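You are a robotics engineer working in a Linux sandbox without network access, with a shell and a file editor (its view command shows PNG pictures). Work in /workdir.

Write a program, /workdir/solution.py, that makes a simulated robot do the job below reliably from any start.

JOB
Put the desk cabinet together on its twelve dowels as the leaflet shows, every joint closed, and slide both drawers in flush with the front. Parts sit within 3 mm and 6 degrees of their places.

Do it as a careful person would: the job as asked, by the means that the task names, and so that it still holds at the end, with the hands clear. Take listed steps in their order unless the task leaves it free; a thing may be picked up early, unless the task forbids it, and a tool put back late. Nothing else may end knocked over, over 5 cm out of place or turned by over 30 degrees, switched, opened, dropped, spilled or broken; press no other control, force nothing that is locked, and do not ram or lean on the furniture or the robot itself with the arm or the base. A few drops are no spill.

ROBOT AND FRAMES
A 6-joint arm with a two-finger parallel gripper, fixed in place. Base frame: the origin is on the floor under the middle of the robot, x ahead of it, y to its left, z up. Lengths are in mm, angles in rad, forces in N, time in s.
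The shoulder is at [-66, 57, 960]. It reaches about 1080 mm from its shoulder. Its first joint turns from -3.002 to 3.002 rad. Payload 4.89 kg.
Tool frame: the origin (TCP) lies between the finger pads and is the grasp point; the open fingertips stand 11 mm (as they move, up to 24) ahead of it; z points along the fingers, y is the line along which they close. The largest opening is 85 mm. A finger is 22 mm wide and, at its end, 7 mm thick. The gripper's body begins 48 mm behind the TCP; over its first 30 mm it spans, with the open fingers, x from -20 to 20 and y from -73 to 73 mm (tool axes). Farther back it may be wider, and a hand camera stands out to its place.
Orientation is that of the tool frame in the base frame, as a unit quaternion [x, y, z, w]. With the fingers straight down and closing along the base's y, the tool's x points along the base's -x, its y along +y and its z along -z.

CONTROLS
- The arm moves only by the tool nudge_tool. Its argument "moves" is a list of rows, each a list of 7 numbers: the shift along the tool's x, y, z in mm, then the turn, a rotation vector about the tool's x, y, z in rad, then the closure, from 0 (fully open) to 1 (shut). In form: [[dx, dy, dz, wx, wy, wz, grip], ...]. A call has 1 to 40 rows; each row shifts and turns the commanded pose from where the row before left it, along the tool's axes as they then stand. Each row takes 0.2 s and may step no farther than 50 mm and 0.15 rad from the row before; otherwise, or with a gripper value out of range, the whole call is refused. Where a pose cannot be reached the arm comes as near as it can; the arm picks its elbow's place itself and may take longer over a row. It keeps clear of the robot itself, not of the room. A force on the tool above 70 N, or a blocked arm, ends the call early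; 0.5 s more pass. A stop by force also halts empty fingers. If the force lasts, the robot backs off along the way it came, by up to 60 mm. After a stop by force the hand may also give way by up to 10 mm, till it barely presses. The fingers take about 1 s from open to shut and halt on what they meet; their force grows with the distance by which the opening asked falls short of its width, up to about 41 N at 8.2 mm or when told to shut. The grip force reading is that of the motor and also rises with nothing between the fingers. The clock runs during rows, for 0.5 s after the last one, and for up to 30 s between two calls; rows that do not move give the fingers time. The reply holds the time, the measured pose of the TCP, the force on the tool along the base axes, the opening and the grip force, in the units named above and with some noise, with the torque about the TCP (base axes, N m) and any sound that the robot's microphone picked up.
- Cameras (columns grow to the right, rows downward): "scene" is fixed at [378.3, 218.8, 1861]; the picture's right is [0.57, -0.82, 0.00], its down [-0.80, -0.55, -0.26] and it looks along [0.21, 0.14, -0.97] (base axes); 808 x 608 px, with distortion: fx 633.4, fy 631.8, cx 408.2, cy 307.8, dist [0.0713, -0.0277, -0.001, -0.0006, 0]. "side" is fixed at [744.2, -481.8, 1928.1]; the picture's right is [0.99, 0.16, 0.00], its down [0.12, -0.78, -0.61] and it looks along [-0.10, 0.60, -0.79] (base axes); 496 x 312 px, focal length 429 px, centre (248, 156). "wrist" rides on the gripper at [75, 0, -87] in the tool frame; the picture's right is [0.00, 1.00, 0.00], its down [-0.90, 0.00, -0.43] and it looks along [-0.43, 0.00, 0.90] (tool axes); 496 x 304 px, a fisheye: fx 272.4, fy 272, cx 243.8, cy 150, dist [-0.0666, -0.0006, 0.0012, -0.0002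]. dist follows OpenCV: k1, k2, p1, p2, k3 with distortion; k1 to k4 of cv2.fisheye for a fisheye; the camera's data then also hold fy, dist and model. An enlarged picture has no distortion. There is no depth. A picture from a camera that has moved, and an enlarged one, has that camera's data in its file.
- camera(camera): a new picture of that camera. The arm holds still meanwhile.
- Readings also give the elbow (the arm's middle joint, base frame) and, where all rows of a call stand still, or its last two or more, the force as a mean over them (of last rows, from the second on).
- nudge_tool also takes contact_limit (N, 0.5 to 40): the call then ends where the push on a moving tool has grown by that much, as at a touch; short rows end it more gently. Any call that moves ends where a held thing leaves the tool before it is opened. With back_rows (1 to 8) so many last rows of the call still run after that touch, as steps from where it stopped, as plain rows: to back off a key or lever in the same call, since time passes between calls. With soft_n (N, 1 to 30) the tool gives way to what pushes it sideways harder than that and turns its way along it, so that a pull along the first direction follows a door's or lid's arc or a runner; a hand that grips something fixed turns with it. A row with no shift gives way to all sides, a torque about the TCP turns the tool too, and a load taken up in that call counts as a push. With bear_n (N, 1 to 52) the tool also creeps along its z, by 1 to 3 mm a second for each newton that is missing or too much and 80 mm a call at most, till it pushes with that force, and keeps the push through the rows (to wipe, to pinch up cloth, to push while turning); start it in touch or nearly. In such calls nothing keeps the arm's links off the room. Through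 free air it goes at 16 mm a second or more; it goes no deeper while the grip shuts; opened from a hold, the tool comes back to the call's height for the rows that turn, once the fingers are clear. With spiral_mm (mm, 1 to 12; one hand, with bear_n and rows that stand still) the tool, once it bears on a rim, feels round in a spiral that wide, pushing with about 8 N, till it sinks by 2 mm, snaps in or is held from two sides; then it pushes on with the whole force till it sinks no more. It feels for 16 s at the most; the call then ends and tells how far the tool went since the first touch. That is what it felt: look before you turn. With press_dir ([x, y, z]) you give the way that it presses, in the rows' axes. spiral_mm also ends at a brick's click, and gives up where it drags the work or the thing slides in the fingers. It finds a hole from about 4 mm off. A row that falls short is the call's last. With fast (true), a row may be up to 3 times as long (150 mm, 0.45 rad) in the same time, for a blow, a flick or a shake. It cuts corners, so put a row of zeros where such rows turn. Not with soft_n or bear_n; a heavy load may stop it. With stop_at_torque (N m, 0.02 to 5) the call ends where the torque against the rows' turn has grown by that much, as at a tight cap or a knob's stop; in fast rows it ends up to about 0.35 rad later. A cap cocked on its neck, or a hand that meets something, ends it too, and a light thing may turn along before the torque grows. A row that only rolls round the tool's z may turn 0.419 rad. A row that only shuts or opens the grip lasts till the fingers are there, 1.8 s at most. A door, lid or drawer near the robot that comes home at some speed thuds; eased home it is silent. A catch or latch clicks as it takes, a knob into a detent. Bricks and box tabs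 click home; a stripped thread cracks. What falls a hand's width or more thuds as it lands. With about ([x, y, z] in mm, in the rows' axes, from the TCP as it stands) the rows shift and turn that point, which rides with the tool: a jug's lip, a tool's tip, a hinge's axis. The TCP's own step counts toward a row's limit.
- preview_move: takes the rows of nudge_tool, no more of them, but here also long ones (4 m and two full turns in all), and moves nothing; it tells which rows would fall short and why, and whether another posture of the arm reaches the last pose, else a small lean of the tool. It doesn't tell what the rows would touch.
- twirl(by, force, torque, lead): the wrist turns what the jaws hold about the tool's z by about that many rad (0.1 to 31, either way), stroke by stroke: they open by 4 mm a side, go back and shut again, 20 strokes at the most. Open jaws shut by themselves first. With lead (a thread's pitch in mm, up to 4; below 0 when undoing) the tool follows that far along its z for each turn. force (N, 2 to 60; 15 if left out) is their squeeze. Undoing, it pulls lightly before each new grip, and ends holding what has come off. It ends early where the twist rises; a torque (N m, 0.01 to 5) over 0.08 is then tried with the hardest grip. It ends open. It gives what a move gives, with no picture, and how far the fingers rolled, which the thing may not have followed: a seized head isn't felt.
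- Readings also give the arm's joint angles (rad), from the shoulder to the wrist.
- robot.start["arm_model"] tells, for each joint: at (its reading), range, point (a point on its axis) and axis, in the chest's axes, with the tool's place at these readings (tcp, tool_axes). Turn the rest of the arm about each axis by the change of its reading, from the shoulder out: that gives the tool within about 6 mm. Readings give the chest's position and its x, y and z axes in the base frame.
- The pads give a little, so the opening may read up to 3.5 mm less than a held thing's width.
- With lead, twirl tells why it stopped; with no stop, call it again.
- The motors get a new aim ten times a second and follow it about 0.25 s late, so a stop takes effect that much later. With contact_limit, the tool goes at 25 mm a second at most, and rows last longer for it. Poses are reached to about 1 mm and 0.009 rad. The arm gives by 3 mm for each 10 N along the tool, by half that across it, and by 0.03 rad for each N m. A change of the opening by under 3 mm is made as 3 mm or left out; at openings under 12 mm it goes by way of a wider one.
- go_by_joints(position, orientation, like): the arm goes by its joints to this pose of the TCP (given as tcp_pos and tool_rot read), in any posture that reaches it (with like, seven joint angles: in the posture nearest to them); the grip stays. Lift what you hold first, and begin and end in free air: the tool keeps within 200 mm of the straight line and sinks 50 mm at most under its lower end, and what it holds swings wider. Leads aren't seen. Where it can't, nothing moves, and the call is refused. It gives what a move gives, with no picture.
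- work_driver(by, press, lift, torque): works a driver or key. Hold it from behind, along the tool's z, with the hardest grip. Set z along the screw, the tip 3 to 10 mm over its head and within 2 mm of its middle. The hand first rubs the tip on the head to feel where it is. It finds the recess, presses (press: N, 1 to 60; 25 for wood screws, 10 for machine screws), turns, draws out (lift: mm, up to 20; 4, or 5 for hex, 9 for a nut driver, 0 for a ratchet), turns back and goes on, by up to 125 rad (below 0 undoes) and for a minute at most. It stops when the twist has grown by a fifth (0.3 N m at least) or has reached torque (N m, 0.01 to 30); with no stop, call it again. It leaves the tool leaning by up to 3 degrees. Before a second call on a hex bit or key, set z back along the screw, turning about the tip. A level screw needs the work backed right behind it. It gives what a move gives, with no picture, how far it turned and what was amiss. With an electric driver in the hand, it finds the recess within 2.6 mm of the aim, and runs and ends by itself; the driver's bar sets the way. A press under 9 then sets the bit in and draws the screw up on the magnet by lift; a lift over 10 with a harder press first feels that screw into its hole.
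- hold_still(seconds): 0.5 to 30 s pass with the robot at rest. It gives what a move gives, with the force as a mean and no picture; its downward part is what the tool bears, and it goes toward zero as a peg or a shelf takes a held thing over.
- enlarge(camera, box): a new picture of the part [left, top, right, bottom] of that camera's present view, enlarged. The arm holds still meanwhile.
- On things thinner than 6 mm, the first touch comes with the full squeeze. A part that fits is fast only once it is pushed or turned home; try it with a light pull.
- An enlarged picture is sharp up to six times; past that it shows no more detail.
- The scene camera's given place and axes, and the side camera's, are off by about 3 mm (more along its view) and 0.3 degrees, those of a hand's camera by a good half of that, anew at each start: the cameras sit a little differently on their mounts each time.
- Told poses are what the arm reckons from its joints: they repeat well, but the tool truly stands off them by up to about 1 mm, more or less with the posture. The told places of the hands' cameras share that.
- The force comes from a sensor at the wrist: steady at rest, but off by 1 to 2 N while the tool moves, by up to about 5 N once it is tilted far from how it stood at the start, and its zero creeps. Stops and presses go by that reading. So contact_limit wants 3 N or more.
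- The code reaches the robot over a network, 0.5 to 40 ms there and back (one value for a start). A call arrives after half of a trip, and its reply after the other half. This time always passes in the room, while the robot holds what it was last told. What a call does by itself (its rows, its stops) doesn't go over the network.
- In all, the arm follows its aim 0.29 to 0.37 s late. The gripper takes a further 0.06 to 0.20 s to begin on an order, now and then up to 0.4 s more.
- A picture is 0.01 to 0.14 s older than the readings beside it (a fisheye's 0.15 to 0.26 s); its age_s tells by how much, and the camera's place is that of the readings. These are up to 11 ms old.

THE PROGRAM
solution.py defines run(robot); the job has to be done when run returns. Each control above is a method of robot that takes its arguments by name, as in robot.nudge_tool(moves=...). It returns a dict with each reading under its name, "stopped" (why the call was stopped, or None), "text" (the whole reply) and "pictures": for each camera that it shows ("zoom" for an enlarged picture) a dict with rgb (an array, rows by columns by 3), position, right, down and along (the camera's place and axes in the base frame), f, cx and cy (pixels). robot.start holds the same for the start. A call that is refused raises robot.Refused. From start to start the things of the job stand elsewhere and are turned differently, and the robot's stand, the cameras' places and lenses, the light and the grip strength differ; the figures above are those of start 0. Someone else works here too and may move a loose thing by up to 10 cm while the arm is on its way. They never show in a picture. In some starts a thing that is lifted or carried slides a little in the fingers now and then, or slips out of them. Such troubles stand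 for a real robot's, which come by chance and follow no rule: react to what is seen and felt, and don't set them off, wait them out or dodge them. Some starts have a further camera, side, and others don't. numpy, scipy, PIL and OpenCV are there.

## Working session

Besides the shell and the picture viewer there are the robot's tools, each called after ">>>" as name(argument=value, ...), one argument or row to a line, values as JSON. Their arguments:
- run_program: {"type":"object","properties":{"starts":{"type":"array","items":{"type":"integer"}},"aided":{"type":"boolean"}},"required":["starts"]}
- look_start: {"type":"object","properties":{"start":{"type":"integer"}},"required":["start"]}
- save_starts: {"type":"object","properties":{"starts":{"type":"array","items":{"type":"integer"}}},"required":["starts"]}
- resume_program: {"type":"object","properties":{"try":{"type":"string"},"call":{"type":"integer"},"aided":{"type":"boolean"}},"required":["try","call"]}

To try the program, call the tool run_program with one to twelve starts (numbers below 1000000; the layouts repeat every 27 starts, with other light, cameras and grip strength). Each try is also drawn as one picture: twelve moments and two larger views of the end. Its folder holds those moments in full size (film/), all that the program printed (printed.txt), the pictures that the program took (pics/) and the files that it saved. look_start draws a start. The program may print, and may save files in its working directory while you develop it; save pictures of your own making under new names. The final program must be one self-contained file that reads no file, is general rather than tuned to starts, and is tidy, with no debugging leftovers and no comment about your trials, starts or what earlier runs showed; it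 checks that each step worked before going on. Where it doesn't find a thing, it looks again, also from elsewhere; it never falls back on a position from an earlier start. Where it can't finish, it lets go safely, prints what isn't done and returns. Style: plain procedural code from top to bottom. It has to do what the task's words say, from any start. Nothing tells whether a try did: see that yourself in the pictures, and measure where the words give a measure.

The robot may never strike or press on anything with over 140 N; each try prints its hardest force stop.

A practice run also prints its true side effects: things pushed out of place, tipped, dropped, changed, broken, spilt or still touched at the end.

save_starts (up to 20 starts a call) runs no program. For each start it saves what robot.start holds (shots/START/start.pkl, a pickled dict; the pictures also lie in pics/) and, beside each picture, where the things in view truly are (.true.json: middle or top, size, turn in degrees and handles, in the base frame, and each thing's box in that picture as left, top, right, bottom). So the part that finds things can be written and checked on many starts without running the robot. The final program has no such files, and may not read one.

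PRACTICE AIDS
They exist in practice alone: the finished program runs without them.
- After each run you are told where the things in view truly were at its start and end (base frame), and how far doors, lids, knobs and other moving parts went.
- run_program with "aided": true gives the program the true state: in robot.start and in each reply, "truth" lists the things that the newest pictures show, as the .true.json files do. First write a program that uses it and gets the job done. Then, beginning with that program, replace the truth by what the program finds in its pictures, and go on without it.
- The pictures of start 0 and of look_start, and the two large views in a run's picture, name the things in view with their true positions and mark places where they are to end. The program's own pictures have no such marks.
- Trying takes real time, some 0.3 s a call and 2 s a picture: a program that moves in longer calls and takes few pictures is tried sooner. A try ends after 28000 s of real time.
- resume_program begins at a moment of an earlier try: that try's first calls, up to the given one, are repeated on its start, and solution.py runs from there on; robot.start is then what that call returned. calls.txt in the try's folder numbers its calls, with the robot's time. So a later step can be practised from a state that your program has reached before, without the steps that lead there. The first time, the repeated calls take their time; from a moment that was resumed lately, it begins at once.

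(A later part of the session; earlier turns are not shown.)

```bash
cd /workdir && cat dev/d_world.py
```

```text
# ---------------------------------------------------------------- the things on the desk
# A thing is a dict with its name, shape and pose T. One that sits in another (its host) or in the hand has its pose there as seat.
# A thing that is lost has no pose, only a trail: the places where it was last, or over which it was carried.

ROUGH = [5, 5, 2, 0.002, 0.002, 0.1]       # slacks for a fit: on the desk at an unknown height,
FLAT = [5, 5, 0.4, 0.002, 0.002, 0.1]      # on the measured desk,
PLAY = [1, 1, 0.3, 0.004, 0.004, 0.02]     # in a seat,
FREE = [5, 5, 5, 0.1, 0.1, 0.1]            # and lying anyhow
PATCH = 190.0                              # half the side of a patch of the desk that is searched in one picture


def add_thing(name, shape, host=None, seat=None):
    S["things"].append(dict(name=name, shape=shape, T=None, trail=None, host=host, seat=seat))


def named(name):
    return next(thing for thing in S["things"] if thing["name"] == name)


def guests(host):
    return [thing for thing in S["things"] if thing["host"] == host["name"]]


def held():
    return next((thing for thing in S["things"] if thing["host"] == "hand"), None)


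def lost():
    return [thing for thing in S["things"] if not thing["host"] and thing["T"] is None]


def pose_of(thing):
    if thing["host"] == "hand":
        return S["tool"] @ thing["seat"]
    if not thing["host"]:
        return thing["T"]
    T = pose_of(named(thing["host"]))
    return None if T is None else T @ thing["seat"]


def known(thing):
    if pose_of(thing) is None:
        raise Trouble("the %s was not found" % thing["name"])
    return pose_of(thing)


def lose(thing, why):
    """Forgets where the thing is, so that the next survey searches for it. Gives the trouble to raise."""
    here = pose_of(thing)[:3, 3]
    before = thing["T"][:3, 3] if thing is held() else here
    trail = np.linspace(here, before, 1 + round(np.linalg.norm((here - before)[:2]) / PATCH))
    thing.update(trail=trail * [1, 1, 0] + [0, 0, S["desk"]], host=None, T=None)
    return Trouble("the %s %s" % (thing["name"], why))


def whole(host, but=()):
    """The shape of a thing together with what sits in it."""
    inside = [guest for guest in guests(host) if not any(guest is other for other in but)]
    seats = [guest["seat"][:3, 3] for guest in inside]
    even = all(any(np.linalg.norm(p * [-1, -1, 1] - q) < 3 for q in seats) for p in seats)
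    return dict(joined([(host["shape"], np.eye(4))] + [(guest["shape"], guest["seat"]) for guest in inside]),
                period=host["shape"]["period"] if even else 2 * math.pi)


def bodies(but=(), grow=0.0):
    """The bodies of all things whose place is known, but for the given ones and what sits in them."""
    left_out = [thing["name"] for thing in but if thing]
    return [body for thing in S["things"] if thing["name"] not in left_out and thing["host"] not in left_out and pose_of(thing) is not None
            for body in solids(thing["shape"], pose_of(thing), grow)]


def in_the_way(thing):
    """The bodies that may hide the thing."""
    return bodies([thing, held()]) + (solids(whole(held()), pose_of(held()), 2) if held() else [])


def desk_body():
    return [(shift(z=S["desk"]), np.array([330.0, -800, -50]), np.array([1500.0, 1300, 0]))]


def extent(thing, margin=0.0):
    return corners(solids(whole(thing), pose_of(thing), margin))


def middle_of(shape, T):
    box = corners(solids(shape, np.eye(4)))
    return at(T, (box.min(0) + box.max(0)) / 2)


def points_on(shape, T, pitch):
    return np.concatenate([at(place, surface([(lo, hi)], pitch)) for place, lo, hi in solids(shape, T)])


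def rests_of(shape):
    return [step(rest) for rest in shape.get("rests", [STANDING])]


def rest_of(thing):
    """The number of the rest that comes nearest to how the thing lies."""
    return int(np.argmin([tilt_of(known(thing) @ inv(rest)) for rest in rests_of(thing["shape"])]))


# ---------------------------------------------------------------- getting about

def travel(goal, rest=3):
    """Goes to the goal over the top of everything on the desk, and clear of the leaflet."""
    load = held()
    points = np.concatenate([skin(85)[::7]] + ([points_on(whole(load), load["seat"], 25)] if load else []))
    tops = [corners([body])[:, 2].max() for body in bodies([load, named("leaflet")])]
    tops += [S["desk"] + 75] + [S["desk"] + 135 for _ in lost()]
    between = [tool_at(q) for q in np.linspace(posture(S["aim"]), posture(goal), 7)]
    height = max(tops) + 18 + max([T[2, 3] - at(T, points)[:, 2].min() for T in between] + [fingertip(0)])
    others = bodies([load])
    for extra, radius in ((0, 850), (15, 790), (40, 720), (130, 720)):
        up, across, down = route(S["aim"], goal, height + extra, radius)
        if all(gap(at(T, points), others) > 12 and gap(arm_balls(T), others, 62.0) > 0 for T in across[::2]):
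            break
    if S["adrift"]:
        move([S["aim"]] + up + across, rest=1)
        anchor(S["aim"])
        up = across = []
    move(up + across + down, rest=rest)
    if np.linalg.norm((S["tool"] - goal)[:3, 3]) > 8:
        raise Trouble("the arm did not get to where it was sent")


def park():
    """Swings the arm out of the scene camera's sight of the desk."""
    eye = S["overview"]["T"][:3, 3]
    spots = np.array([[x, y, S["desk"]] for x in range(350, 1200, 60) for y in range(-250, 950, 60) if x + 0.9 * y > 680], float)
    rays = unit(spots - eye)
    now = posture(S["aim"])
    options = []
    for swing in (-1.3, -1.0, 1.3, 1.6):
        T = tool_at(np.array([swing, 400, 290, 0, 0, now[5] if held() else 0]))
        clearance = np.linalg.norm(np.cross((arm_balls(T) - eye)[:, None], rays[None]), axis=2).min()
        options.append((min(clearance, 130) - 10 * abs(swing - now[0]), T))
    travel(max(options, key=lambda option: option[0])[1])


def view_of(point, yaw, far):
    """Goes to where the wrist camera sees the point from that far, looking towards yaw or nearly so."""
    others = bodies([held()]) + desk_body()
    load = points_on(whole(held()), held()["seat"], 15) if held() else np.zeros((1, 3))
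    for more, turn, lean in itertools.product((0, 60, 130), (0, 0.35, -0.35, 0.8, -0.8), (0.25, 0)):
        T = viewpoint(point, yaw + turn, lean, far + more)
        if reachable(T) and min(hand_gap(T, S["opening"], others), gap(at(T, load), others)) > 15:
            return travel(T)
    raise Trouble("the hand finds no room to look")


# ---------------------------------------------------------------- finding things

LEANS = [(0, 0, 0)] + [(a * x, a * y, 0) for a in (0.25, 0.5, 0.75) for x, y in ((1, 0), (-1, 0), (0, 1), (0, -1))]


def search_desk(thing, chart):
    """The pose of a thing that stands anywhere on the desk between the other things, or None."""
    shape, others = whole(thing), bodies([thing])
    found = candidates(chart, shape, chart["desk"] & ~covered(chart, bodies([thing], 6)), 3)
    best = max((fit([chart["view"]], shape, T, ROUGH, (6, 6, 0, 0, 0, 0.08), others) for _, T in found), key=trust)
    T = best[0]
    if shape["period"] > math.pi:
        view = scene_view(corners(solids(shape, T, 15)))
        T = max((fit([view], shape, T @ pose(yaw=yaw), ROUGH, (6, 6, 0, 0, 0, 0.05), others) for yaw in (0, math.pi)), key=trust)[0]
    dbg("  found", thing["name"], T[:3, 3], round(math.degrees(yaw_of(T))), round(best[1], 2), round(trust(best), 2)) #dbg
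    return pose(np.r_[T[:2, 3], S["desk"]], yaw_of(T)) if trust(best) > 0.55 else None


def pass_over_known(view):
    """Marks the edges in a picture that the hand and the known things account for, so that a search passes them over."""
    fresh = np.ones(view["img"].shape[:2], np.float32)
    blanks = view["hand"] + (solids(whole(held()), pose_of(held()), 2) if held() else [])
    for thing in S["things"]:
        if thing["host"] or thing["T"] is None:
            continue
        if thing["shape"] is LEAFLET:
            blanks = blanks + solids(LEAFLET, thing["T"], 4)
        for m in fit_along(pose(thing["T"][:3, 3]), [view], whole(thing), thing["T"], ROUGH, None, bodies([thing]))[2]:
            halves = m["normal"][:, ::-1] * [1, -1] * 2.2 * m["scale"]
            ends = np.round(np.stack([m["uv"] - halves, m["uv"] + halves], 1)).astype(np.int32)
            cv2.polylines(fresh, list(ends), False, 0, int(2 + 1.2 * m["scale"]))
    for box in (corners([body]) for body in blanks):
        if at(inv(view["T"]), box)[:, 2].min() > 5:
            cv2.fillConvexPoly(fresh, cv2.convexHull(np.round(project(view, box)).astype(np.int32)), 0)
    return dict(view, fresh=fresh)


def sight_axes(view, point):
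    """A frame at the point whose z runs to the camera."""
    z = unit(view["T"][:3, 3] - point)
    x = unit(np.cross(Y, z))
    return pose(point, R=np.stack([x, np.cross(z, x), z], 1))


def on_top(shape, T, view, others):
    """The pose moved along the line of sight until it is neither in the other things nor mostly behind them."""
    eye, points = view["T"][:3, 3], points_on(shape, T, 8)
    way = unit(eye - middle_of(shape, T))
    for far in range(0, 130, 4):
        if gap(points + far * way, others) > -4 and hidden(eye, points + far * way, others).mean() < 0.6:
            return pose(far * way) @ T
    return T


def guesses(thing, view, spot):
    """How a lost thing may lie round the spot, going by one picture. Each guess has its evidence and its line of sight."""
    shape, others = whole(thing), bodies([thing])
    chart = chart_of(view, S["desk"], spot - PATCH, spot + PATCH, 1.5, view["T"][:3, 3] - spot)
    free = read_off(S["chart"], S["chart"]["desk"], np.stack([chart["x"], chart["y"]], -1))
    rough = []
    for rest, lean in itertools.product(rests_of(thing["shape"]), LEANS if "rests" in thing["shape"] else LEANS[:1]):
        lie = step([0, 0, 0, *lean]) @ rest
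        lie = raised(lie, corners(solids(shape, rest))[:, 2].min() - corners(solids(shape, lie))[:, 2].min())
        found = candidates(chart, dict(joined([(shape, lie)]), period=shape["period"]), free, 1 if any(lean) else 3)
        rough += [(merit * (1 if any(lean) else 1.2), T @ lie) for merit, T in found if merit > 0]
    rough = [T for _, T in sorted(rough, key=lambda pair: -pair[0])[:12]]
    rough += [T @ pose(yaw=math.pi) for T in rough[:2] if shape["period"] > math.pi]
    fits = []
    for T in rough:
        for start in (T, on_top(shape, T, view, others)):
            fits.append(fit_along(sight_axes(view, middle_of(shape, start)), [view], shape, start, FREE, (3, 3, 0, 0, 0, 0.05), others))
    fits = sorted((result for result in fits if trust(result) > 0.4), key=evidence, reverse=True) #dbg
    for r in fits[:3]: dbg("    guess", thing["name"], middle_of(shape, r[0]), r[0][2, :3] * 100, round(r[1], 2), round(trust(r), 2), round(evidence(r))) #dbg
    dbg_fit("guess " + thing["name"], view, [(shape, r[0]) for r in fits[:1]], others) #dbg
    return [dict(T=result[0], evidence=evidence(result), axes=sight_axes(view, middle_of(shape, result[0]))) for result in fits if trust(result) > 0.4]


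def settled(shape, T):
    """The pose put exactly on the desk, if it is nearly one of the shape's rests there."""
    if shape is DOWEL:
        x = unit(np.cross(UP, T[:3, 2]) + [1e-6, 0, 0])
        T = pose(T[:3, 3], R=np.stack([x, np.cross(T[:3, 2], x), T[:3, 2]], 1))
    for rest in rests_of(shape):
        middle = middle_of(shape, T)
        level = pose(np.r_[middle[:2], S["desk"]], yaw_of(T @ inv(rest)))
        level = level @ pose(-middle_of(shape, rest) * [1, 1, 0]) @ rest
        box = corners(solids(shape, np.eye(4)))
        if np.abs(at(level, box) - at(T, box)).max() < 2.2:
            return level
    return T


def inspect(thing, guessed):
    """Looks from two sides at the place of these guesses. Gives how far the best fit can be trusted, and its pose."""
    shape, others = whole(thing), in_the_way(thing)
    spot = guessed[0]["axes"][:3, 3]
    views = []
    for turn in (0.9, -0.9):
        thing["T"] = guessed[0]["T"]
        try:
            view_of(spot, bearing(spot) + turn, 250)
        finally:
            thing["T"] = None
        views.append(pass_over_known(wrist_view(corners(solids(shape, guessed[0]["T"], 28)))))
    fits = []
    for guess in guessed[:8]:
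        result = [guess["T"]]
        for span in ((4, 4, 22, 0, 0, 0), (1.5, 1.5, 3, 0.12, 0.12, 0.04), None):
            result = fit_along(pose(middle_of(shape, result[0]), R=guess["axes"][:3, :3]), views, shape, result[0], FREE, span, others)
        fits.append(result)
    best = max(fits, key=evidence)
    dbg("    inspected", thing["name"], middle_of(shape, best[0]), best[0][2, :3] * 100, round(best[1], 2), round(trust(best), 2), [round(evidence(r)) for r in fits]) #dbg
    for view in views: dbg_fit("inspect " + thing["name"], view, [(shape, best[0])], others) #dbg
    return trust(best), settled(thing["shape"], best[0])


def hunt(thing):
    """Searches for a lost thing patch by patch, first along its trail, with the scene camera and with the wrist camera."""
    desk = np.array([(x, y, S["desk"]) for x in range(350, 1200, 240) for y in range(-450, 1000, 240)], float)
    desk = desk[read_off(S["chart"], ndimage.binary_dilation(S["chart"]["desk"], iterations=20), desk)]
    best = (0.55, None)
    for spots, close in itertools.product([desk] if thing["trail"] is None else [thing["trail"], desk], (False, True)):
        guessed = []
        if not close:
            park()
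        for spot in spots:
            patch = spot + np.array([(x, y, 0) for x in (-150, 150) for y in (-150, 150)])
            if close:
                view_of(spot, bearing(spot), 360)
            guessed += guesses(thing, pass_over_known(wrist_view(patch) if close else scene_view(patch)), spot)
        guessed.sort(key=lambda guess: -guess["evidence"])
        for _ in range(min(len(guessed), 4, 1 + len(spots))):
            near = [np.linalg.norm((guess["axes"] - guessed[0]["axes"])[:3, 3]) < 45 for guess in guessed]
            if guessed:
                best = max(best, inspect(thing, list(itertools.compress(guessed, near))), key=lambda found: found[0])
            if best[0] > 0.7:
                return best[1]
            guessed = [guess for guess, tried in zip(guessed, near) if not tried]
    return best[1]


def still_there(thing, view):
    result = fit_along(pose(thing["T"][:3, 3]), [view], whole(thing), thing["T"], ROUGH, (4, 4, 0, 0, 0, 0.03), bodies([thing]))
    dbg("  check", thing["name"], result[0][:3, 3] - thing["T"][:3, 3], round(result[1], 2)) #dbg
    return result[1] > 0.6 or not result[2]


def survey():
    """Checks in a scene picture where the things on the desk are, and searches for those that are not there."""
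    park()
    S["overview"] = view = scene_view()
    S["chart"] = desk_map(view, S["desk"])
    for thing in S["things"]:
        if not thing["host"] and thing["T"] is not None:
            if not still_there(thing, view) and not still_there(thing, scene_view(extent(thing, 25))):
                lose(thing, "has moved")
    for thing in lost():
        if thing["trail"] is None:
            thing["T"] = search_desk(thing, S["chart"])
    for thing in lost():
        thing["T"] = hunt(thing)


def calibrate():
    """Looks at the base from several sides and solves for the wrist camera's true mount and the desk's height."""
    base = named("base")
    rough = T = known(base)
    sights = []
    for yaw, lean, far in [(0, 0.5, 270), (1.3, 0.3, 300), (2.4, 0, 270), (0.6, 0, 300), (-1.3, 0.3, 300), (-2.6, 0, 270)]:
        travel(viewpoint(at(T, (0, 0, BASE_TOP)), bearing(T[:3, 3]) + yaw, lean, far))
        view = wrist_view(corners(solids(BASE, T, 14)))
        seen, score, matches = fit([view], BASE, T, [5, 5, 5, 0.02, 0.02, 0.1], (14, 14, 6, 0, 0, 0.03), bodies([base]))
        dbg("cal", seen[:3, 3], turn_of(seen) * 1000, round(score, 2)) #dbg
        if score < 0.65 or np.linalg.norm(seen[:2, 3] - T[:2, 3]) > (12 if sights else 20):
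            base.update(T=None, trail=None)
            raise Trouble("the base is not where it was seen")
        sights += matches
        T = pose(seen[:3, 3], yaw_of(seen))

    def misfit(x):
        place = T @ step([x[0], x[1], x[2], 0, 0, x[3]])
        errors = [x[4:] / np.repeat([0.7, 0.0012], 3)]
        for m in sights:
            view = dict(m["view"], T=m["view"]["T"] @ step(x[4:]))
            errors.append(np.sqrt(m["vote"]) * dot(project(view, at(place, m["P"])) - m["uv"], m["normal"]))
        return np.concatenate(errors)

    x = optimize.least_squares(misfit, np.zeros(10), x_scale="jac").x
    if np.sqrt(np.mean(misfit(x) ** 2)) > 1.2:
        base.update(T=None, trail=None)
        raise Trouble("the pictures of the base do not agree")
    base["T"] = T @ step([x[0], x[1], x[2], 0, 0, x[3]])
    S.update(mount=step(x[4:]), desk=base["T"][2, 3], scene_error=pose(base["T"][:3, 3] - rough[:3, 3]))
    for thing in S["things"]:
        if thing["T"] is not None and thing is not base:
            thing["T"] = S["scene_error"] @ thing["T"]
    dbg("calibrated", base["T"][:3, 3], math.degrees(yaw_of(base["T"])), x[4:7], x[7:] * 1000, "rms", np.sqrt(np.mean(misfit(x) ** 2))) #dbg


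def look(thing):
    """Corrects, by a wrist picture from here, the pose of a thing on the desk. Gives the picture."""
    view = wrist_view(extent(thing, 14))
    shifty = [guest for guest in guests(thing) if thing["shape"] is BASE and (guest["shape"] is PANEL or guest["shape"] is DRAWER)]
    shape = whole(thing, shifty)
    others = in_the_way(thing) + [body for guest in shifty for body in solids(guest["shape"], pose_of(guest), 1)]
    score = -1.0
    for span, gain in ((None, 0), ((4, 4, 0, 0, 0, 0.03), 0.03), ((24, 24, 0, 0, 0, 0.2), 0.08)):
        if score + 2.5 * gain < 1:
            tried = fit_along(pose(np.r_[thing["T"][:2, 3], S["desk"]]), [view], shape, thing["T"], FLAT, span, others)
            dbg("  look", thing["name"], tried[0][:3, 3] - thing["T"][:3, 3], round(1000 * yaw_of(tried[0] @ inv(thing["T"]))), round(tried[1], 2)) #dbg
            if tried[1] > score + gain:
                T, score, _ = tried
    dbg_fit(thing["name"], view, [(shape, T)], others) #dbg
    if score < 0.58:
        raise lose(thing, "is not where it was seen")
    thing["T"] = pose(np.r_[T[:2, 3], thing["T"][2, 3]], yaw_of(T @ inv(thing["T"]))) @ pose(R=thing["T"][:3, :3])
    return view


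def look_in_seat(thing, view, slack=PLAY, span=(2, 2, 0, 0, 0, 0.03)):
    """Corrects the pose of a thing in its host by a picture. Tells whether the picture shows it there."""
    T, score, _ = fit([view], thing["shape"], pose_of(thing), slack, span, in_the_way(thing))
    dbg("  seat", thing["name"], (inv(pose_of(thing)) @ T)[:3, 3], 1000 * turn_of(inv(pose_of(thing)) @ T), round(score, 2)) #dbg
    if score > 0.5:
        change = inv(named(thing["host"])["T"]) @ T @ inv(thing["seat"])
        for part in [thing] + [other for other in guests(named(thing["host"])) if other.get("stands on") == thing["name"]]:
            part["seat"] = change @ part["seat"]
    return score > 0.5


def look_in_hand():
    """Corrects how the held thing sits in the fingers; it may have slid along the pads or turned between them."""
    thing = held()
    view = wrist_view(extent(thing, 10))
    T, closing = view["tool"] @ thing["seat"], view["tool"][:3, 1]
    level = unit(np.cross(UP, closing))
    pads = pose(at(view["tool"], (0, 0, 12)), R=np.stack([level, closing, np.cross(level, closing)], 1))
    edge_on = thing["shape"] is PANEL and thing["grip"]["width"] < 10
    shape, across = (HELD_DOWEL, 0) if thing["shape"] is DOWEL else (HELD_PANEL, 0) if edge_on else (whole(thing), 1)
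    sag = 0.02 if thing["shape"] is DRAWER else 0.004
    score = -1.0
    for slide, swing, gain in ((0, 0, 0), (26, 0.02, 0.05), (9, 0.25, 0.06), (26, 0.6, 0.15)):
        if score + 2.5 * gain < 1:
            slack = [0.1 + 2 * across, 0.3, 2, sag, 0.05, 0.004] if slide else [0.1 + 0.3 * across, 0.3, 0.4, sag, 0.01, 0.004]
            tried = fit_along(pads, [view], shape, T, slack, ((4 + 20 * swing) * across, 0, slide, 0, swing, 0) if slide else None, bodies([thing]))
            dbg("  in hand", thing["name"], (inv(pads) @ tried[0] @ inv(T) @ pads)[:3, 3], 1000 * turn_of(inv(pads) @ tried[0] @ inv(T) @ pads), round(tried[1], 2)) #dbg
            if tried[1] > score + 1.6 * gain:
                seen, score, _ = tried
    dbg_fit("held " + thing["name"], view, [(shape, seen)], bodies([thing])) #dbg
    if score > 0.45:
        thing["seat"] = inv(view["tool"]) @ seen
```

```bash
cd /workdir && cat dev/e_task.py
```

```text
# ---------------------------------------------------------------- choosing a grip
# A grip has the tool's pose in the thing's frame as the fingers close (take) and from then on (hold).

STANDOFF = 55.0
LEAST_ROOM = 2.5
LIFT = shift(z=25)


def tools_round(point, axis, width, pinch):
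    """The tool poses that close along the axis with the fingertips, or for a pinch the pads' lowest corner, at the point."""
    down = np.array([0, -1.0, 0] if pinch else [0, 0, -1.0])
    for y in (np.array(axis, float), -np.array(axis, float)):
        for angle in (np.arange(-6, 7) if pinch else np.arange(36)) * math.pi / 18:
            z = math.cos(angle) * down + math.sin(angle) * np.cross(y, down)
            x = np.cross(y, z)
            yield pose(point - z * fingertip(width) - 11 * pinch * np.sign(round(x @ down, 6)) * x, R=np.stack([x, y, z], 1))


def grips_of(shape, nudged=False):
    key = (id(shape), nudged)
    if key not in S["grips"]:
        S["grips"][key] = found = []
        flips = [about(middle_of(shape, np.eye(4)), math.pi * np.array(axis)) for axis in shape.get("flips", [])]
        for pinch in (False, True)[:2 - nudged]:
            for point, axis, width, cost in shape.get("pinches" if pinch else "holds", []):
                if nudged:
                    changes = [(about(point, turn), 4 * np.linalg.norm(turn)) for turn in shape.get("nudges", [])]
                else:
                    changes = [(np.eye(4), 0)] + [(flip, 0.3) for flip in flips]
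                found += [dict(hold=hold, take=change @ hold, width=width, open=82 if nudged else min(width + 17, 84),
                               nudged=nudged, pinch=pinch, cost=cost + extra)
                          for hold in tools_round(point, axis, width, pinch) for change, extra in changes]
    return S["grips"][key]


def strain(tools):
    """How awkward these tool poses are: a lean costs most, a camera on the side away from the robot a little."""
    lean = np.arccos(np.clip(-tools[..., 2, 2], -1, 1))
    cost = 3 * lean ** 2 + 0.15 * (1 + dot(tools[..., :3, 0], outward(tools[..., :3, 3])))
    return np.where((lean < 1.1) & reachable(tools, 4), cost, np.inf)


def room(shape, T, grip, way, taking, others):
    """How much room the hand has to take a thing from T or to leave it there; way moves it from there into free air."""
    tool = T @ grip["take" if taking else "hold"]
    path = [tool, tool @ shift(z=-STANDOFF / 2), tool @ shift(z=-STANDOFF)]
    if not reachable(np.array([tool, path[-1], way @ tool]), 4).all():
        return -1.0
    own = solids(shape, T)
    tests = [(tool, grip["width"] + 8, [] if taking and grip["nudged"] else own)]
    tests += [(P, grip["open"], own) for P in path] + [(way @ tool, grip["width"], [])]
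    brush = LEAST_ROOM + 0.5 if grip["pinch"] and abs(T[2, 1]) > 0.9 else 0.0    # a pinch may brush what the thing lies on
    least = 1e3
    for P, opening, itself in tests:
        least = min(least, hand_gap(raised(P, brush), opening, others))
        if least >= LEAST_ROOM:
            least = min(least, 2 * hand_gap(P, opening, itself))
        if least < LEAST_ROOM:
            break
    return least


def round_about(thing):
    return bodies([thing]) + desk_body()


def take_costs(thing, grips):
    """What it costs to take the thing with each grip. After trouble, chance mixes them, so that another grip gets its turn."""
    mix = np.random.default_rng(S["troubles"]).random(len(grips)) * min(1.0, 0.4 * max(0, S["troubles"] - 1))
    lying = "pinches" in thing["shape"] and abs(known(thing)[2, 1]) > 0.85 and thing is not held()
    costs = np.array([np.inf if lying and not grip["pinch"] else grip["cost"] for grip in grips])
    return costs + strain(known(thing) @ np.array([grip["take"] for grip in grips])) + mix


def plan(thing, goals, way, grips=None):
    """The best grip with which the thing can be taken from where it is to one of the goals, or None."""
    grips = grips or grips_of(thing["shape"])
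    shape, T, others = whole(thing), known(thing), round_about(thing)
    costs = take_costs(thing, grips)
    grips, costs = list(itertools.compress(grips, costs < np.inf)), costs[costs < np.inf]
    if not grips:
        return None
    costs = costs[:, None] + 1.5 * strain(np.array(goals)[None] @ np.array([grip["hold"] for grip in grips])[:, None])
    best, lowest, rooms, left = None, np.inf, {}, 400
    for i, j in zip(*np.unravel_index(np.argsort(costs, axis=None), costs.shape)):
        if costs[i, j] >= lowest or left < 0:
            break
        if i not in rooms:
            rooms[i] = 7.0 if thing is held() else room(shape, T, grips[i], LIFT, True, others)
        if rooms[i] >= LEAST_ROOM:
            least = min(rooms[i], room(shape, goals[j], grips[i], way, False, others))
            left -= 30 if best else 1
            if least >= LEAST_ROOM and costs[i, j] + 0.12 * max(0, 7 - least) < lowest:
                best, lowest = dict(grips[i], room=least), costs[i, j] + 0.12 * max(0, 7 - least)
    return best


def grips_for(thing, rest, nudged):
    """The best few grips that have room where the thing is, and with which it can be turned to this rest."""
    if thing is held():
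        return [dict(thing["grip"], hold=inv(thing["seat"]), take=inv(thing["seat"]))]
    grips = [grip for grip in grips_of(thing["shape"], nudged) if (rest @ grip["hold"])[2, 2] < -0.46]
    if not grips:
        return []
    costs = take_costs(thing, grips) + np.array([3 * math.acos(-min(1.0, max(-1.0, (rest @ grip["hold"])[2, 2]))) ** 2 for grip in grips])
    shape, others = whole(thing), round_about(thing)
    fitting = (grips[k] for k in np.argsort(costs) if costs[k] < np.inf and room(shape, known(thing), grips[k], LIFT, True, others) >= LEAST_ROOM)
    return list(itertools.islice(fitting, 20))


# ---------------------------------------------------------------- choosing a place to set a thing down

def clearance_map(taken):
    """For each place of the desk's chart: how far it lies, seen from above, from the bodies and from the desk's edge."""
    chart = S["chart"]
    free = ~covered(chart, taken) & ndimage.binary_erosion(chart["desk"], iterations=6)
    return cv2.distanceTransform(free.astype(np.uint8), cv2.DIST_L2, 5) * chart["cell"]


def drawer_lane(bays=BAY_X):
    """The room in front of the cabinet that a drawer needs on its way in."""
    return dict(boxes=[((x - 48, -222, BASE_TOP + 2), (x + 48, FRONT_Y, 100)) for x in bays])


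def free_spots(thing, rest):
    """Poses on the desk in which the thing, resting in this way, has room round it, the nearest first."""
    now = known(thing)
    clearance = clearance_map(bodies([thing]) + solids(drawer_lane(), known(named("base"))))
    box = corners(solids(whole(thing), rest))
    footprint = surface([(box.min(0) * [1, 1, 0], box.max(0) * [1, 1, 0] + UP)], 20)[::2]
    places = np.array([(x, y, S["desk"]) for x in range(200, 1000, 20) for y in range(-500, 900, 20)])
    places = places[(distance(places) > 480) & (distance(places) < 880)]
    spots = []
    for turn in np.arange(-5, 7) * math.pi / 6:
        yaw = yaw_of(now @ inv(rest)) + turn
        least = read_off(S["chart"], clearance, places[:, None] + at(pose(yaw=yaw), footprint)).min(1)
        costs = np.linalg.norm(places - now[:3, 3], axis=1) + 30 * abs(turn) + 4 * np.maximum(0, 60 - least)
        spots += [(cost, p, yaw) for cost, p in zip(costs[least > 15], places[least > 15])]
    spots.sort(key=lambda spot: spot[0])
    return [pose(p, yaw) @ rest for _, p, yaw in spots[:10] + spots[10:1200:17]]


def stations(thing, rest):
    """Where the thing can be left in this rest, as (host, pose). A panel stands only in the rack."""
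    if thing["shape"] is PANEL and abs(rest[2, 1]) < 0.5:
        rack = named("rack")
        slots = [p for p in RACK_SEATS if all(guest is thing or abs(guest["seat"][1, 3] - p[1]) > 10 for guest in guests(rack))]
        return [(rack, known(rack) @ pose(p) @ turn @ rest) for p in slots for turn in HALF_TURNS]
    return [(None, T) for T in free_spots(thing, rest)]


def plan_move(thing, rests, will_do):
    """A grip, a host and a pose for leaving the thing in one of the rests, such that will_do() holds with it there; or None."""
    now = dict(thing)
    for nudged, rest in itertools.product((False, True), rests):
        grips = grips_for(thing, rest, nudged)
        for host, T in stations(thing, rest) if grips else []:
            grip = plan(thing, [T], LIFT, grips)
            thing.update(host=None, T=T)
            fine = grip and will_do()
            thing.update(now)
            if fine:
                return grip, host, T
    return None


# ---------------------------------------------------------------- taking and leaving things

HALF_TURNS = [np.eye(4), pose(yaw=math.pi)]


def pick(thing, grip, lift=25):
    """Looks at the thing from close by and takes it. Gives False if it lies so differently that the grip will not do."""
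    dbg("pick", thing["name"], "lean %.0f" % math.degrees(math.pi - tilt_of(known(thing) @ grip["take"])), "room %.1f" % grip["room"], grip["hold"][:3, 3], "nudged" * grip["nudged"], "pinch" * grip["pinch"]) #dbg
    S["grip"] = grip["open"]
    travel(known(thing) @ grip["take"] @ shift(z=-STANDOFF))
    view = look(named(thing["host"]) if thing["host"] else thing)
    if thing["host"] and not look_in_seat(thing, view, [0.5, 0.5, 0.2, 0.004, 0.004, 0.004] if thing["shape"] is DOWEL else PLAY, None):
        raise lose(thing, "is not in the " + thing["host"])
    tool = pose_of(thing) @ grip["take"]
    if np.linalg.norm((tool @ shift(z=-STANDOFF) - S["aim"])[:3, 3]) > 12:
        return False
    if room(whole(thing), pose_of(thing), grip, shift(z=lift), True, round_about(thing)) < 1:
        return False
    move([tool @ shift(z=-STANDOFF + 10), tool @ shift(z=-30)], 25)
    if touch(tool, 5, 5) and np.linalg.norm((S["tool"] - tool)[:3, 3]) > 3:
        raise lose(thing, "could not be reached, the fingers met something")
    set_grip(SHUT, 1)
    dbg("  gripped", S["opening"], S["force"]) #dbg
    if not max(0.6 * grip["width"], grip["width"] - 4) < S["opening"] < grip["width"] + (12 if grip["nudged"] else 2.5):
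        why = "was not gripped, the fingers closed to %.1f mm" % S["opening"]
        set_grip(grip["open"])
        raise lose(thing, why)
    off = inv(tool) @ S["tool"]
    thing.update(T=pose_of(thing), host="hand", seat=inv(grip["hold"] @ step([off[0, 3], 0, off[2, 3], 0, turn_of(off)[1], 0])), grip=grip)
    thing["stands on"] = None
    if lift:
        move([raised(tool, lift)], 9)
    return True


def tool_for(T):
    """The tool pose that puts the held thing at T."""
    return T @ inv(held()["seat"])


def let_go(host, T):
    """Opens the fingers and backs off; the thing that they held stays at the pose T in that host, or on the desk."""
    thing = held()
    set_grip(thing["grip"]["open"], 1)
    thing.update(host=host and host["name"], T=T, seat=T)
    move([S["aim"] @ shift(z=-32)], 16)


def best_goal(goals, way):
    """Which of the goals suits the held thing as it sits in the fingers, or None."""
    thing = held()
    grip = dict(thing["grip"], hold=inv(thing["seat"]))
    costs = strain(np.array(goals) @ grip["hold"])
    return next((k for k in np.argsort(costs) if costs[k] < np.inf and room(whole(thing), goals[k], grip, way, False, round_about(thing)) > 0), None)


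def set_down(T):
    travel(tool_for(LIFT @ T))
    look_in_hand()
    move([tool_for(raised(T, 14))], 20)
    touch(tool_for(raised(T, -8)), 3.5, 2)
    let_go(None, T)


def lower_in(T, depth, force):
    """Lowers the held thing by that depth into its place at T, feeling for the way in. Gives what it still lacks."""
    tool = tool_for(T)

    def lack():
        return S["tool"][2, 3] - tool[2, 3]

    for tries_left in (2, 1, 0):
        touch(raised(tool, -1.5), 5, 2.5)
        dbg("  lowered", round(lack(), 1), S["tool"][:2, 3] - tool[:2, 3]) #dbg
        if depth - 3 < lack() < depth + 2.5:
            press(min(force, 12), tool[2, 3], 3)
        if not depth - 3 < lack() < depth + 2.5 or not tries_left:
            break
        move([S["aim"]], rest=3, bear_n=10, spiral_mm=3, press_dir=[float(v) for v in -S["aim"][2, :3]])
        tool = pose(np.r_[S["tool"][:2, 3], tool[2, 3]], R=tool[:3, :3])
        S["aim"] = raised(tool, lack())
    if 1 < lack() < depth - 3:
        press(force, tool[2, 3], 5)
    return lack()


def put_in(host, way_in, turns, depth, force, beside=(), aside=0):
    """Puts the held thing into its host and lets go. Tells whether it went in.

    way_in() gives the thing's poses in the host from free air to its seat; the last leg goes down, by depth into a hole or groove.
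    The host and the parts beside the seat are looked at first, from aside if the thing hides them."""
    thing = held()

    def best_path():
        paths = [[known(host) @ seat @ turn for seat in way_in()] for turn in turns]
        k = best_goal([path[-1] for path in paths], paths[0][0] @ inv(paths[0][-1]))
        return None if k is None else paths[k]

    for _ in range(3):
        path = best_path()
        if path is None:
            return False
        hover = tool_for(path[0])
        if aside:
            sides = [raised(hover, 45) @ shift(30, y, 0) for y in (-aside, aside)]
            hover = tool_at(within_reach(posture(min(sides, key=lambda T: distance(T[:3, 3])))))
        travel(hover)
        look_in_hand()
        view = look(host)
        for part in beside:
            look_in_seat(part, view)
        path = best_path()
        if path is None or np.linalg.norm(turn_of(inv(hover) @ tool_for(path[0]))) > 0.3:
            continue
        tools = [tool_for(T) for T in path[:-1]]
        move([pose(np.r_[tools[0][:2, 3], max(hover[2, 3], tools[0][2, 3])], R=tools[0][:3, :3]), tools[0]], 25)
        passed = tools[:1] + list(itertools.takewhile(lambda T: not touch(T, 4 if T is tools[1] else 10, 5), tools[1:]))
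        if len(passed) == len(tools):
            lack = lower_in(path[-1], depth, force)
            if lack > 2:
                look_in_hand()
                lack = pose_of(thing)[2, 3] - path[-1][2, 3]
            if lack < min(depth - 4, 12):
                let_go(host, inv(host["T"]) @ raised(path[-1], max(0.0, lack)))
                return True
        dbg("  retreat", len(passed), len(tools)) #dbg
        for T in passed[::-1]:
            touch(T, 25, 5)
    return False


def straight_down(seat, depth):
    return [raised(seat, depth + 18), seat]


def move_thing(thing, will_do=None):
    """Leaves the thing where will_do() holds, or else in a handier rest or with more room. Tells whether there is a way to."""
    rests = rests_of(thing["shape"])
    rests = rests if thing is held() else rests[:rest_of(thing) + 1]
    found = (will_do and plan_move(thing, rests, will_do)) or plan_move(thing, rests, lambda: True)
    if not found:
        return False
    grip, host, T = found
    dbg("move", thing["name"], "from", pose_of(thing)[:3, 3], "to", T[:3, 3], T[2, :3], host and host["name"]) #dbg
    thing.setdefault("home", pose_of(thing))
    if thing is held() or pick(thing, grip):
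        if host is None:
            set_down(T)
        else:
            seat = inv(host["T"]) @ T
            if not put_in(host, lambda: straight_down(seat, RACK_DEPTH), [np.eye(4)], RACK_DEPTH, 8):
                raise Trouble("the %s did not go into the %s" % (thing["name"], host["name"]))
    return True


def clear_round(thing):
    """Moves a neighbour that keeps the hand from the thing. Tells whether there is one."""
    def within_grasp():
        return any(grips_for(thing, rest, False) for rest in rests_of(thing["shape"]))

    loose = [other for other in S["things"] if other is not thing and not other["host"] and other["T"] is not None and "holds" in other["shape"]]
    for other in sorted(loose, key=lambda other: np.linalg.norm((other["T"] - known(thing))[:2, 3]))[:3]:
        T, other["T"] = other["T"], None
        helps = within_grasp()
        other["T"] = T
        if helps and move_thing(other, within_grasp):
            return True
    return False


def fingers_at(point, yaw, lean):
    """The tool pose that puts the lowest corner of the shut fingers at the point."""
    return pointing_down(point, yaw, lean) @ shift(-11 if lean else 0, 0, -fingertip(0))


def shove_from(thing, way, far):
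    """A tool pose from which the shut fingers can shove the thing that far along the way, or None."""
    own, others = solids(whole(thing), known(thing)), bodies([thing])
    box = corners(own)
    middle, low = middle_of(thing["shape"], known(thing)), box[:, 2].min()
    points = []
    for part in (corners([body]) for body in solids(thing["shape"], known(thing))):
        steady = thing["shape"] is DOWEL or part[:, 2].max() - low < 0.7 * np.ptp(box @ way)
        if steady and abs(np.cross(way, part.mean(0) - middle)[2]) < 12:
            points.append(np.r_[middle[:2], max(part[:, 2].max() - 8, low)] + way * ((part - middle) @ way).min())
    for lean, turn, point in itertools.product((0, 0.3, 0.6, 0.9), (0, 0.5, -0.5, 1, -1, QUARTER), points):
        tools = (fingers_at(point - back * way, bearing(point) + turn, lean) for back in range(10, 40, 4))
        tool = next((T for T in tools if reachable(T, 4) and hand_gap(T, 0, own) > 4), None)
        if tool is not None and hand_gap(pose(14 * way) @ tool, 0, own) < 0:
            path = np.array([raised(tool, 40)] + [pose(k * way) @ raised(tool, 5) for k in np.linspace(0, far + 8, 5)])
            if reachable(path, 4).all() and all(hand_gap(T, 0, others + desk_body()) > LEAST_ROOM for T in path):
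                return tool
    return None


def shove(thing):
    """Pushes or hooks a thing that no grip fits to where it is nearer or has more room. Tells whether there is a way to."""
    now, others = known(thing), bodies([thing])
    points = points_on(whole(thing), now, 8)
    clearance = clearance_map(others)

    def drawback(by):
        return max(0, distance(points.mean(0) + by) - 800) + 1.5 * max(0, 70 - read_off(S["chart"], clearance, points + by).min())

    axes = np.concatenate([now[:3, :3].T] + [known(named("base"))[:3, :2].T] * (thing["shape"] is DOWEL))
    ways = [sign * unit(axis * [1, 1, 0]) for axis in axes if abs(axis[2]) < 0.5 for sign in (-1, 1)]
    strokes = (35,) if thing["shape"] is RACK else (35, 70, 110, 150)
    for way, far in sorted(itertools.product(ways, strokes), key=lambda push: drawback(push[0] * push[1]) + 0.1 * push[1]):
        clear = all(gap(points + k * way + [0, 0, 2], others) > -1 for k in range(10, far + 10, 10))
        tool = shove_from(thing, way, far) if clear and drawback(way * far) < drawback(0) - 8 else None
        if tool is not None:
            dbg("shove", thing["name"], way * far, "lean %.0f" % math.degrees(math.pi - tilt_of(tool))) #dbg
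            thing.setdefault("home", now)
            S["grip"] = SHUT
            travel(raised(tool, 40))
            if touch(raised(tool, -2), 4, 3):
                move([raised(S["aim"], 1.5)])
            touch(pose((far + 8) * way) @ S["aim"], 10, 5)
            move([pose(-6 * way) @ S["aim"], pose(-6 * way) @ raised(S["aim"], 40)], 10)
            thing["T"] = pose(far * way) @ now
            lose(thing, "was shoved")
            survey()
            return True
    return False


def take(thing, goals, way):
    """Picks the thing up with a grip that suits one of the goals. One that lies badly or out of reach is moved first."""
    def will_do():
        return plan(thing, goals, way)

    rack, surveyed = named("rack"), False
    for _ in range(9):
        if thing is held():
            if best_goal(goals, way) is not None:
                return
            grip = None
        else:
            grip = will_do()
        if grip:
            pick(thing, grip)
        elif not surveyed:
            survey()
            surveyed = True
        elif thing["shape"] is PANEL and thing is not held() and distance(known(rack)[:3, 3]) > 850:
            if not (move_thing(rack, lambda: distance(rack["T"][:3, 3]) < 800) or shove(rack)):
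                break
        elif not (move_thing(thing, will_do) or thing is not held() and (clear_round(thing) or not thing["host"] and shove(thing))):
            break
    raise Trouble("no way was found to take the %s" % thing["name"])


def push_home(point, above, force):
    """Presses with shut fingers on what stands about that far above the point. Gives how far above the point it ends."""
    options = []
    for lean in (0, 0.1, 0.2, 0.3, 0.45):
        for yaw in [yaw_of(S["aim"]) + math.pi] * (lean == 0) + [bearing(point) + turn for turn in (0, -0.8, 0.8)]:
            tool = fingers_at(point, yaw, lean)
            if reachable(raised(tool, above + 20), 4):
                options.append(tool)
    tool = next((T for T in options if hand_gap(raised(T, above + 8), 0, bodies()) > 3), None)
    if tool is None:
        raise Trouble("the hand finds no room to press")
    high = raised(tool, above + 12)
    if np.linalg.norm((high - S["aim"])[:3, 3]) < 45 and np.linalg.norm(turn_of(inv(high) @ S["aim"])) < 0.3:
        move([high], 20)
    else:
        travel(high, 0)
    if S["grip"] != SHUT:
        set_grip(SHUT)
    if touch(raised(tool, -4), 4, 2.5):
        dbg("  touch", round(S["tool"][2, 3] - tool[2, 3], 2)) #dbg
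        press(force, tool[2, 3] - 0.2)
    left = S["tool"][2, 3] - tool[2, 3]
    dbg("  pressed", round(left, 2)) #dbg
    move([raised(tool, max(left, 0) + 12)], 15)
    return left
```

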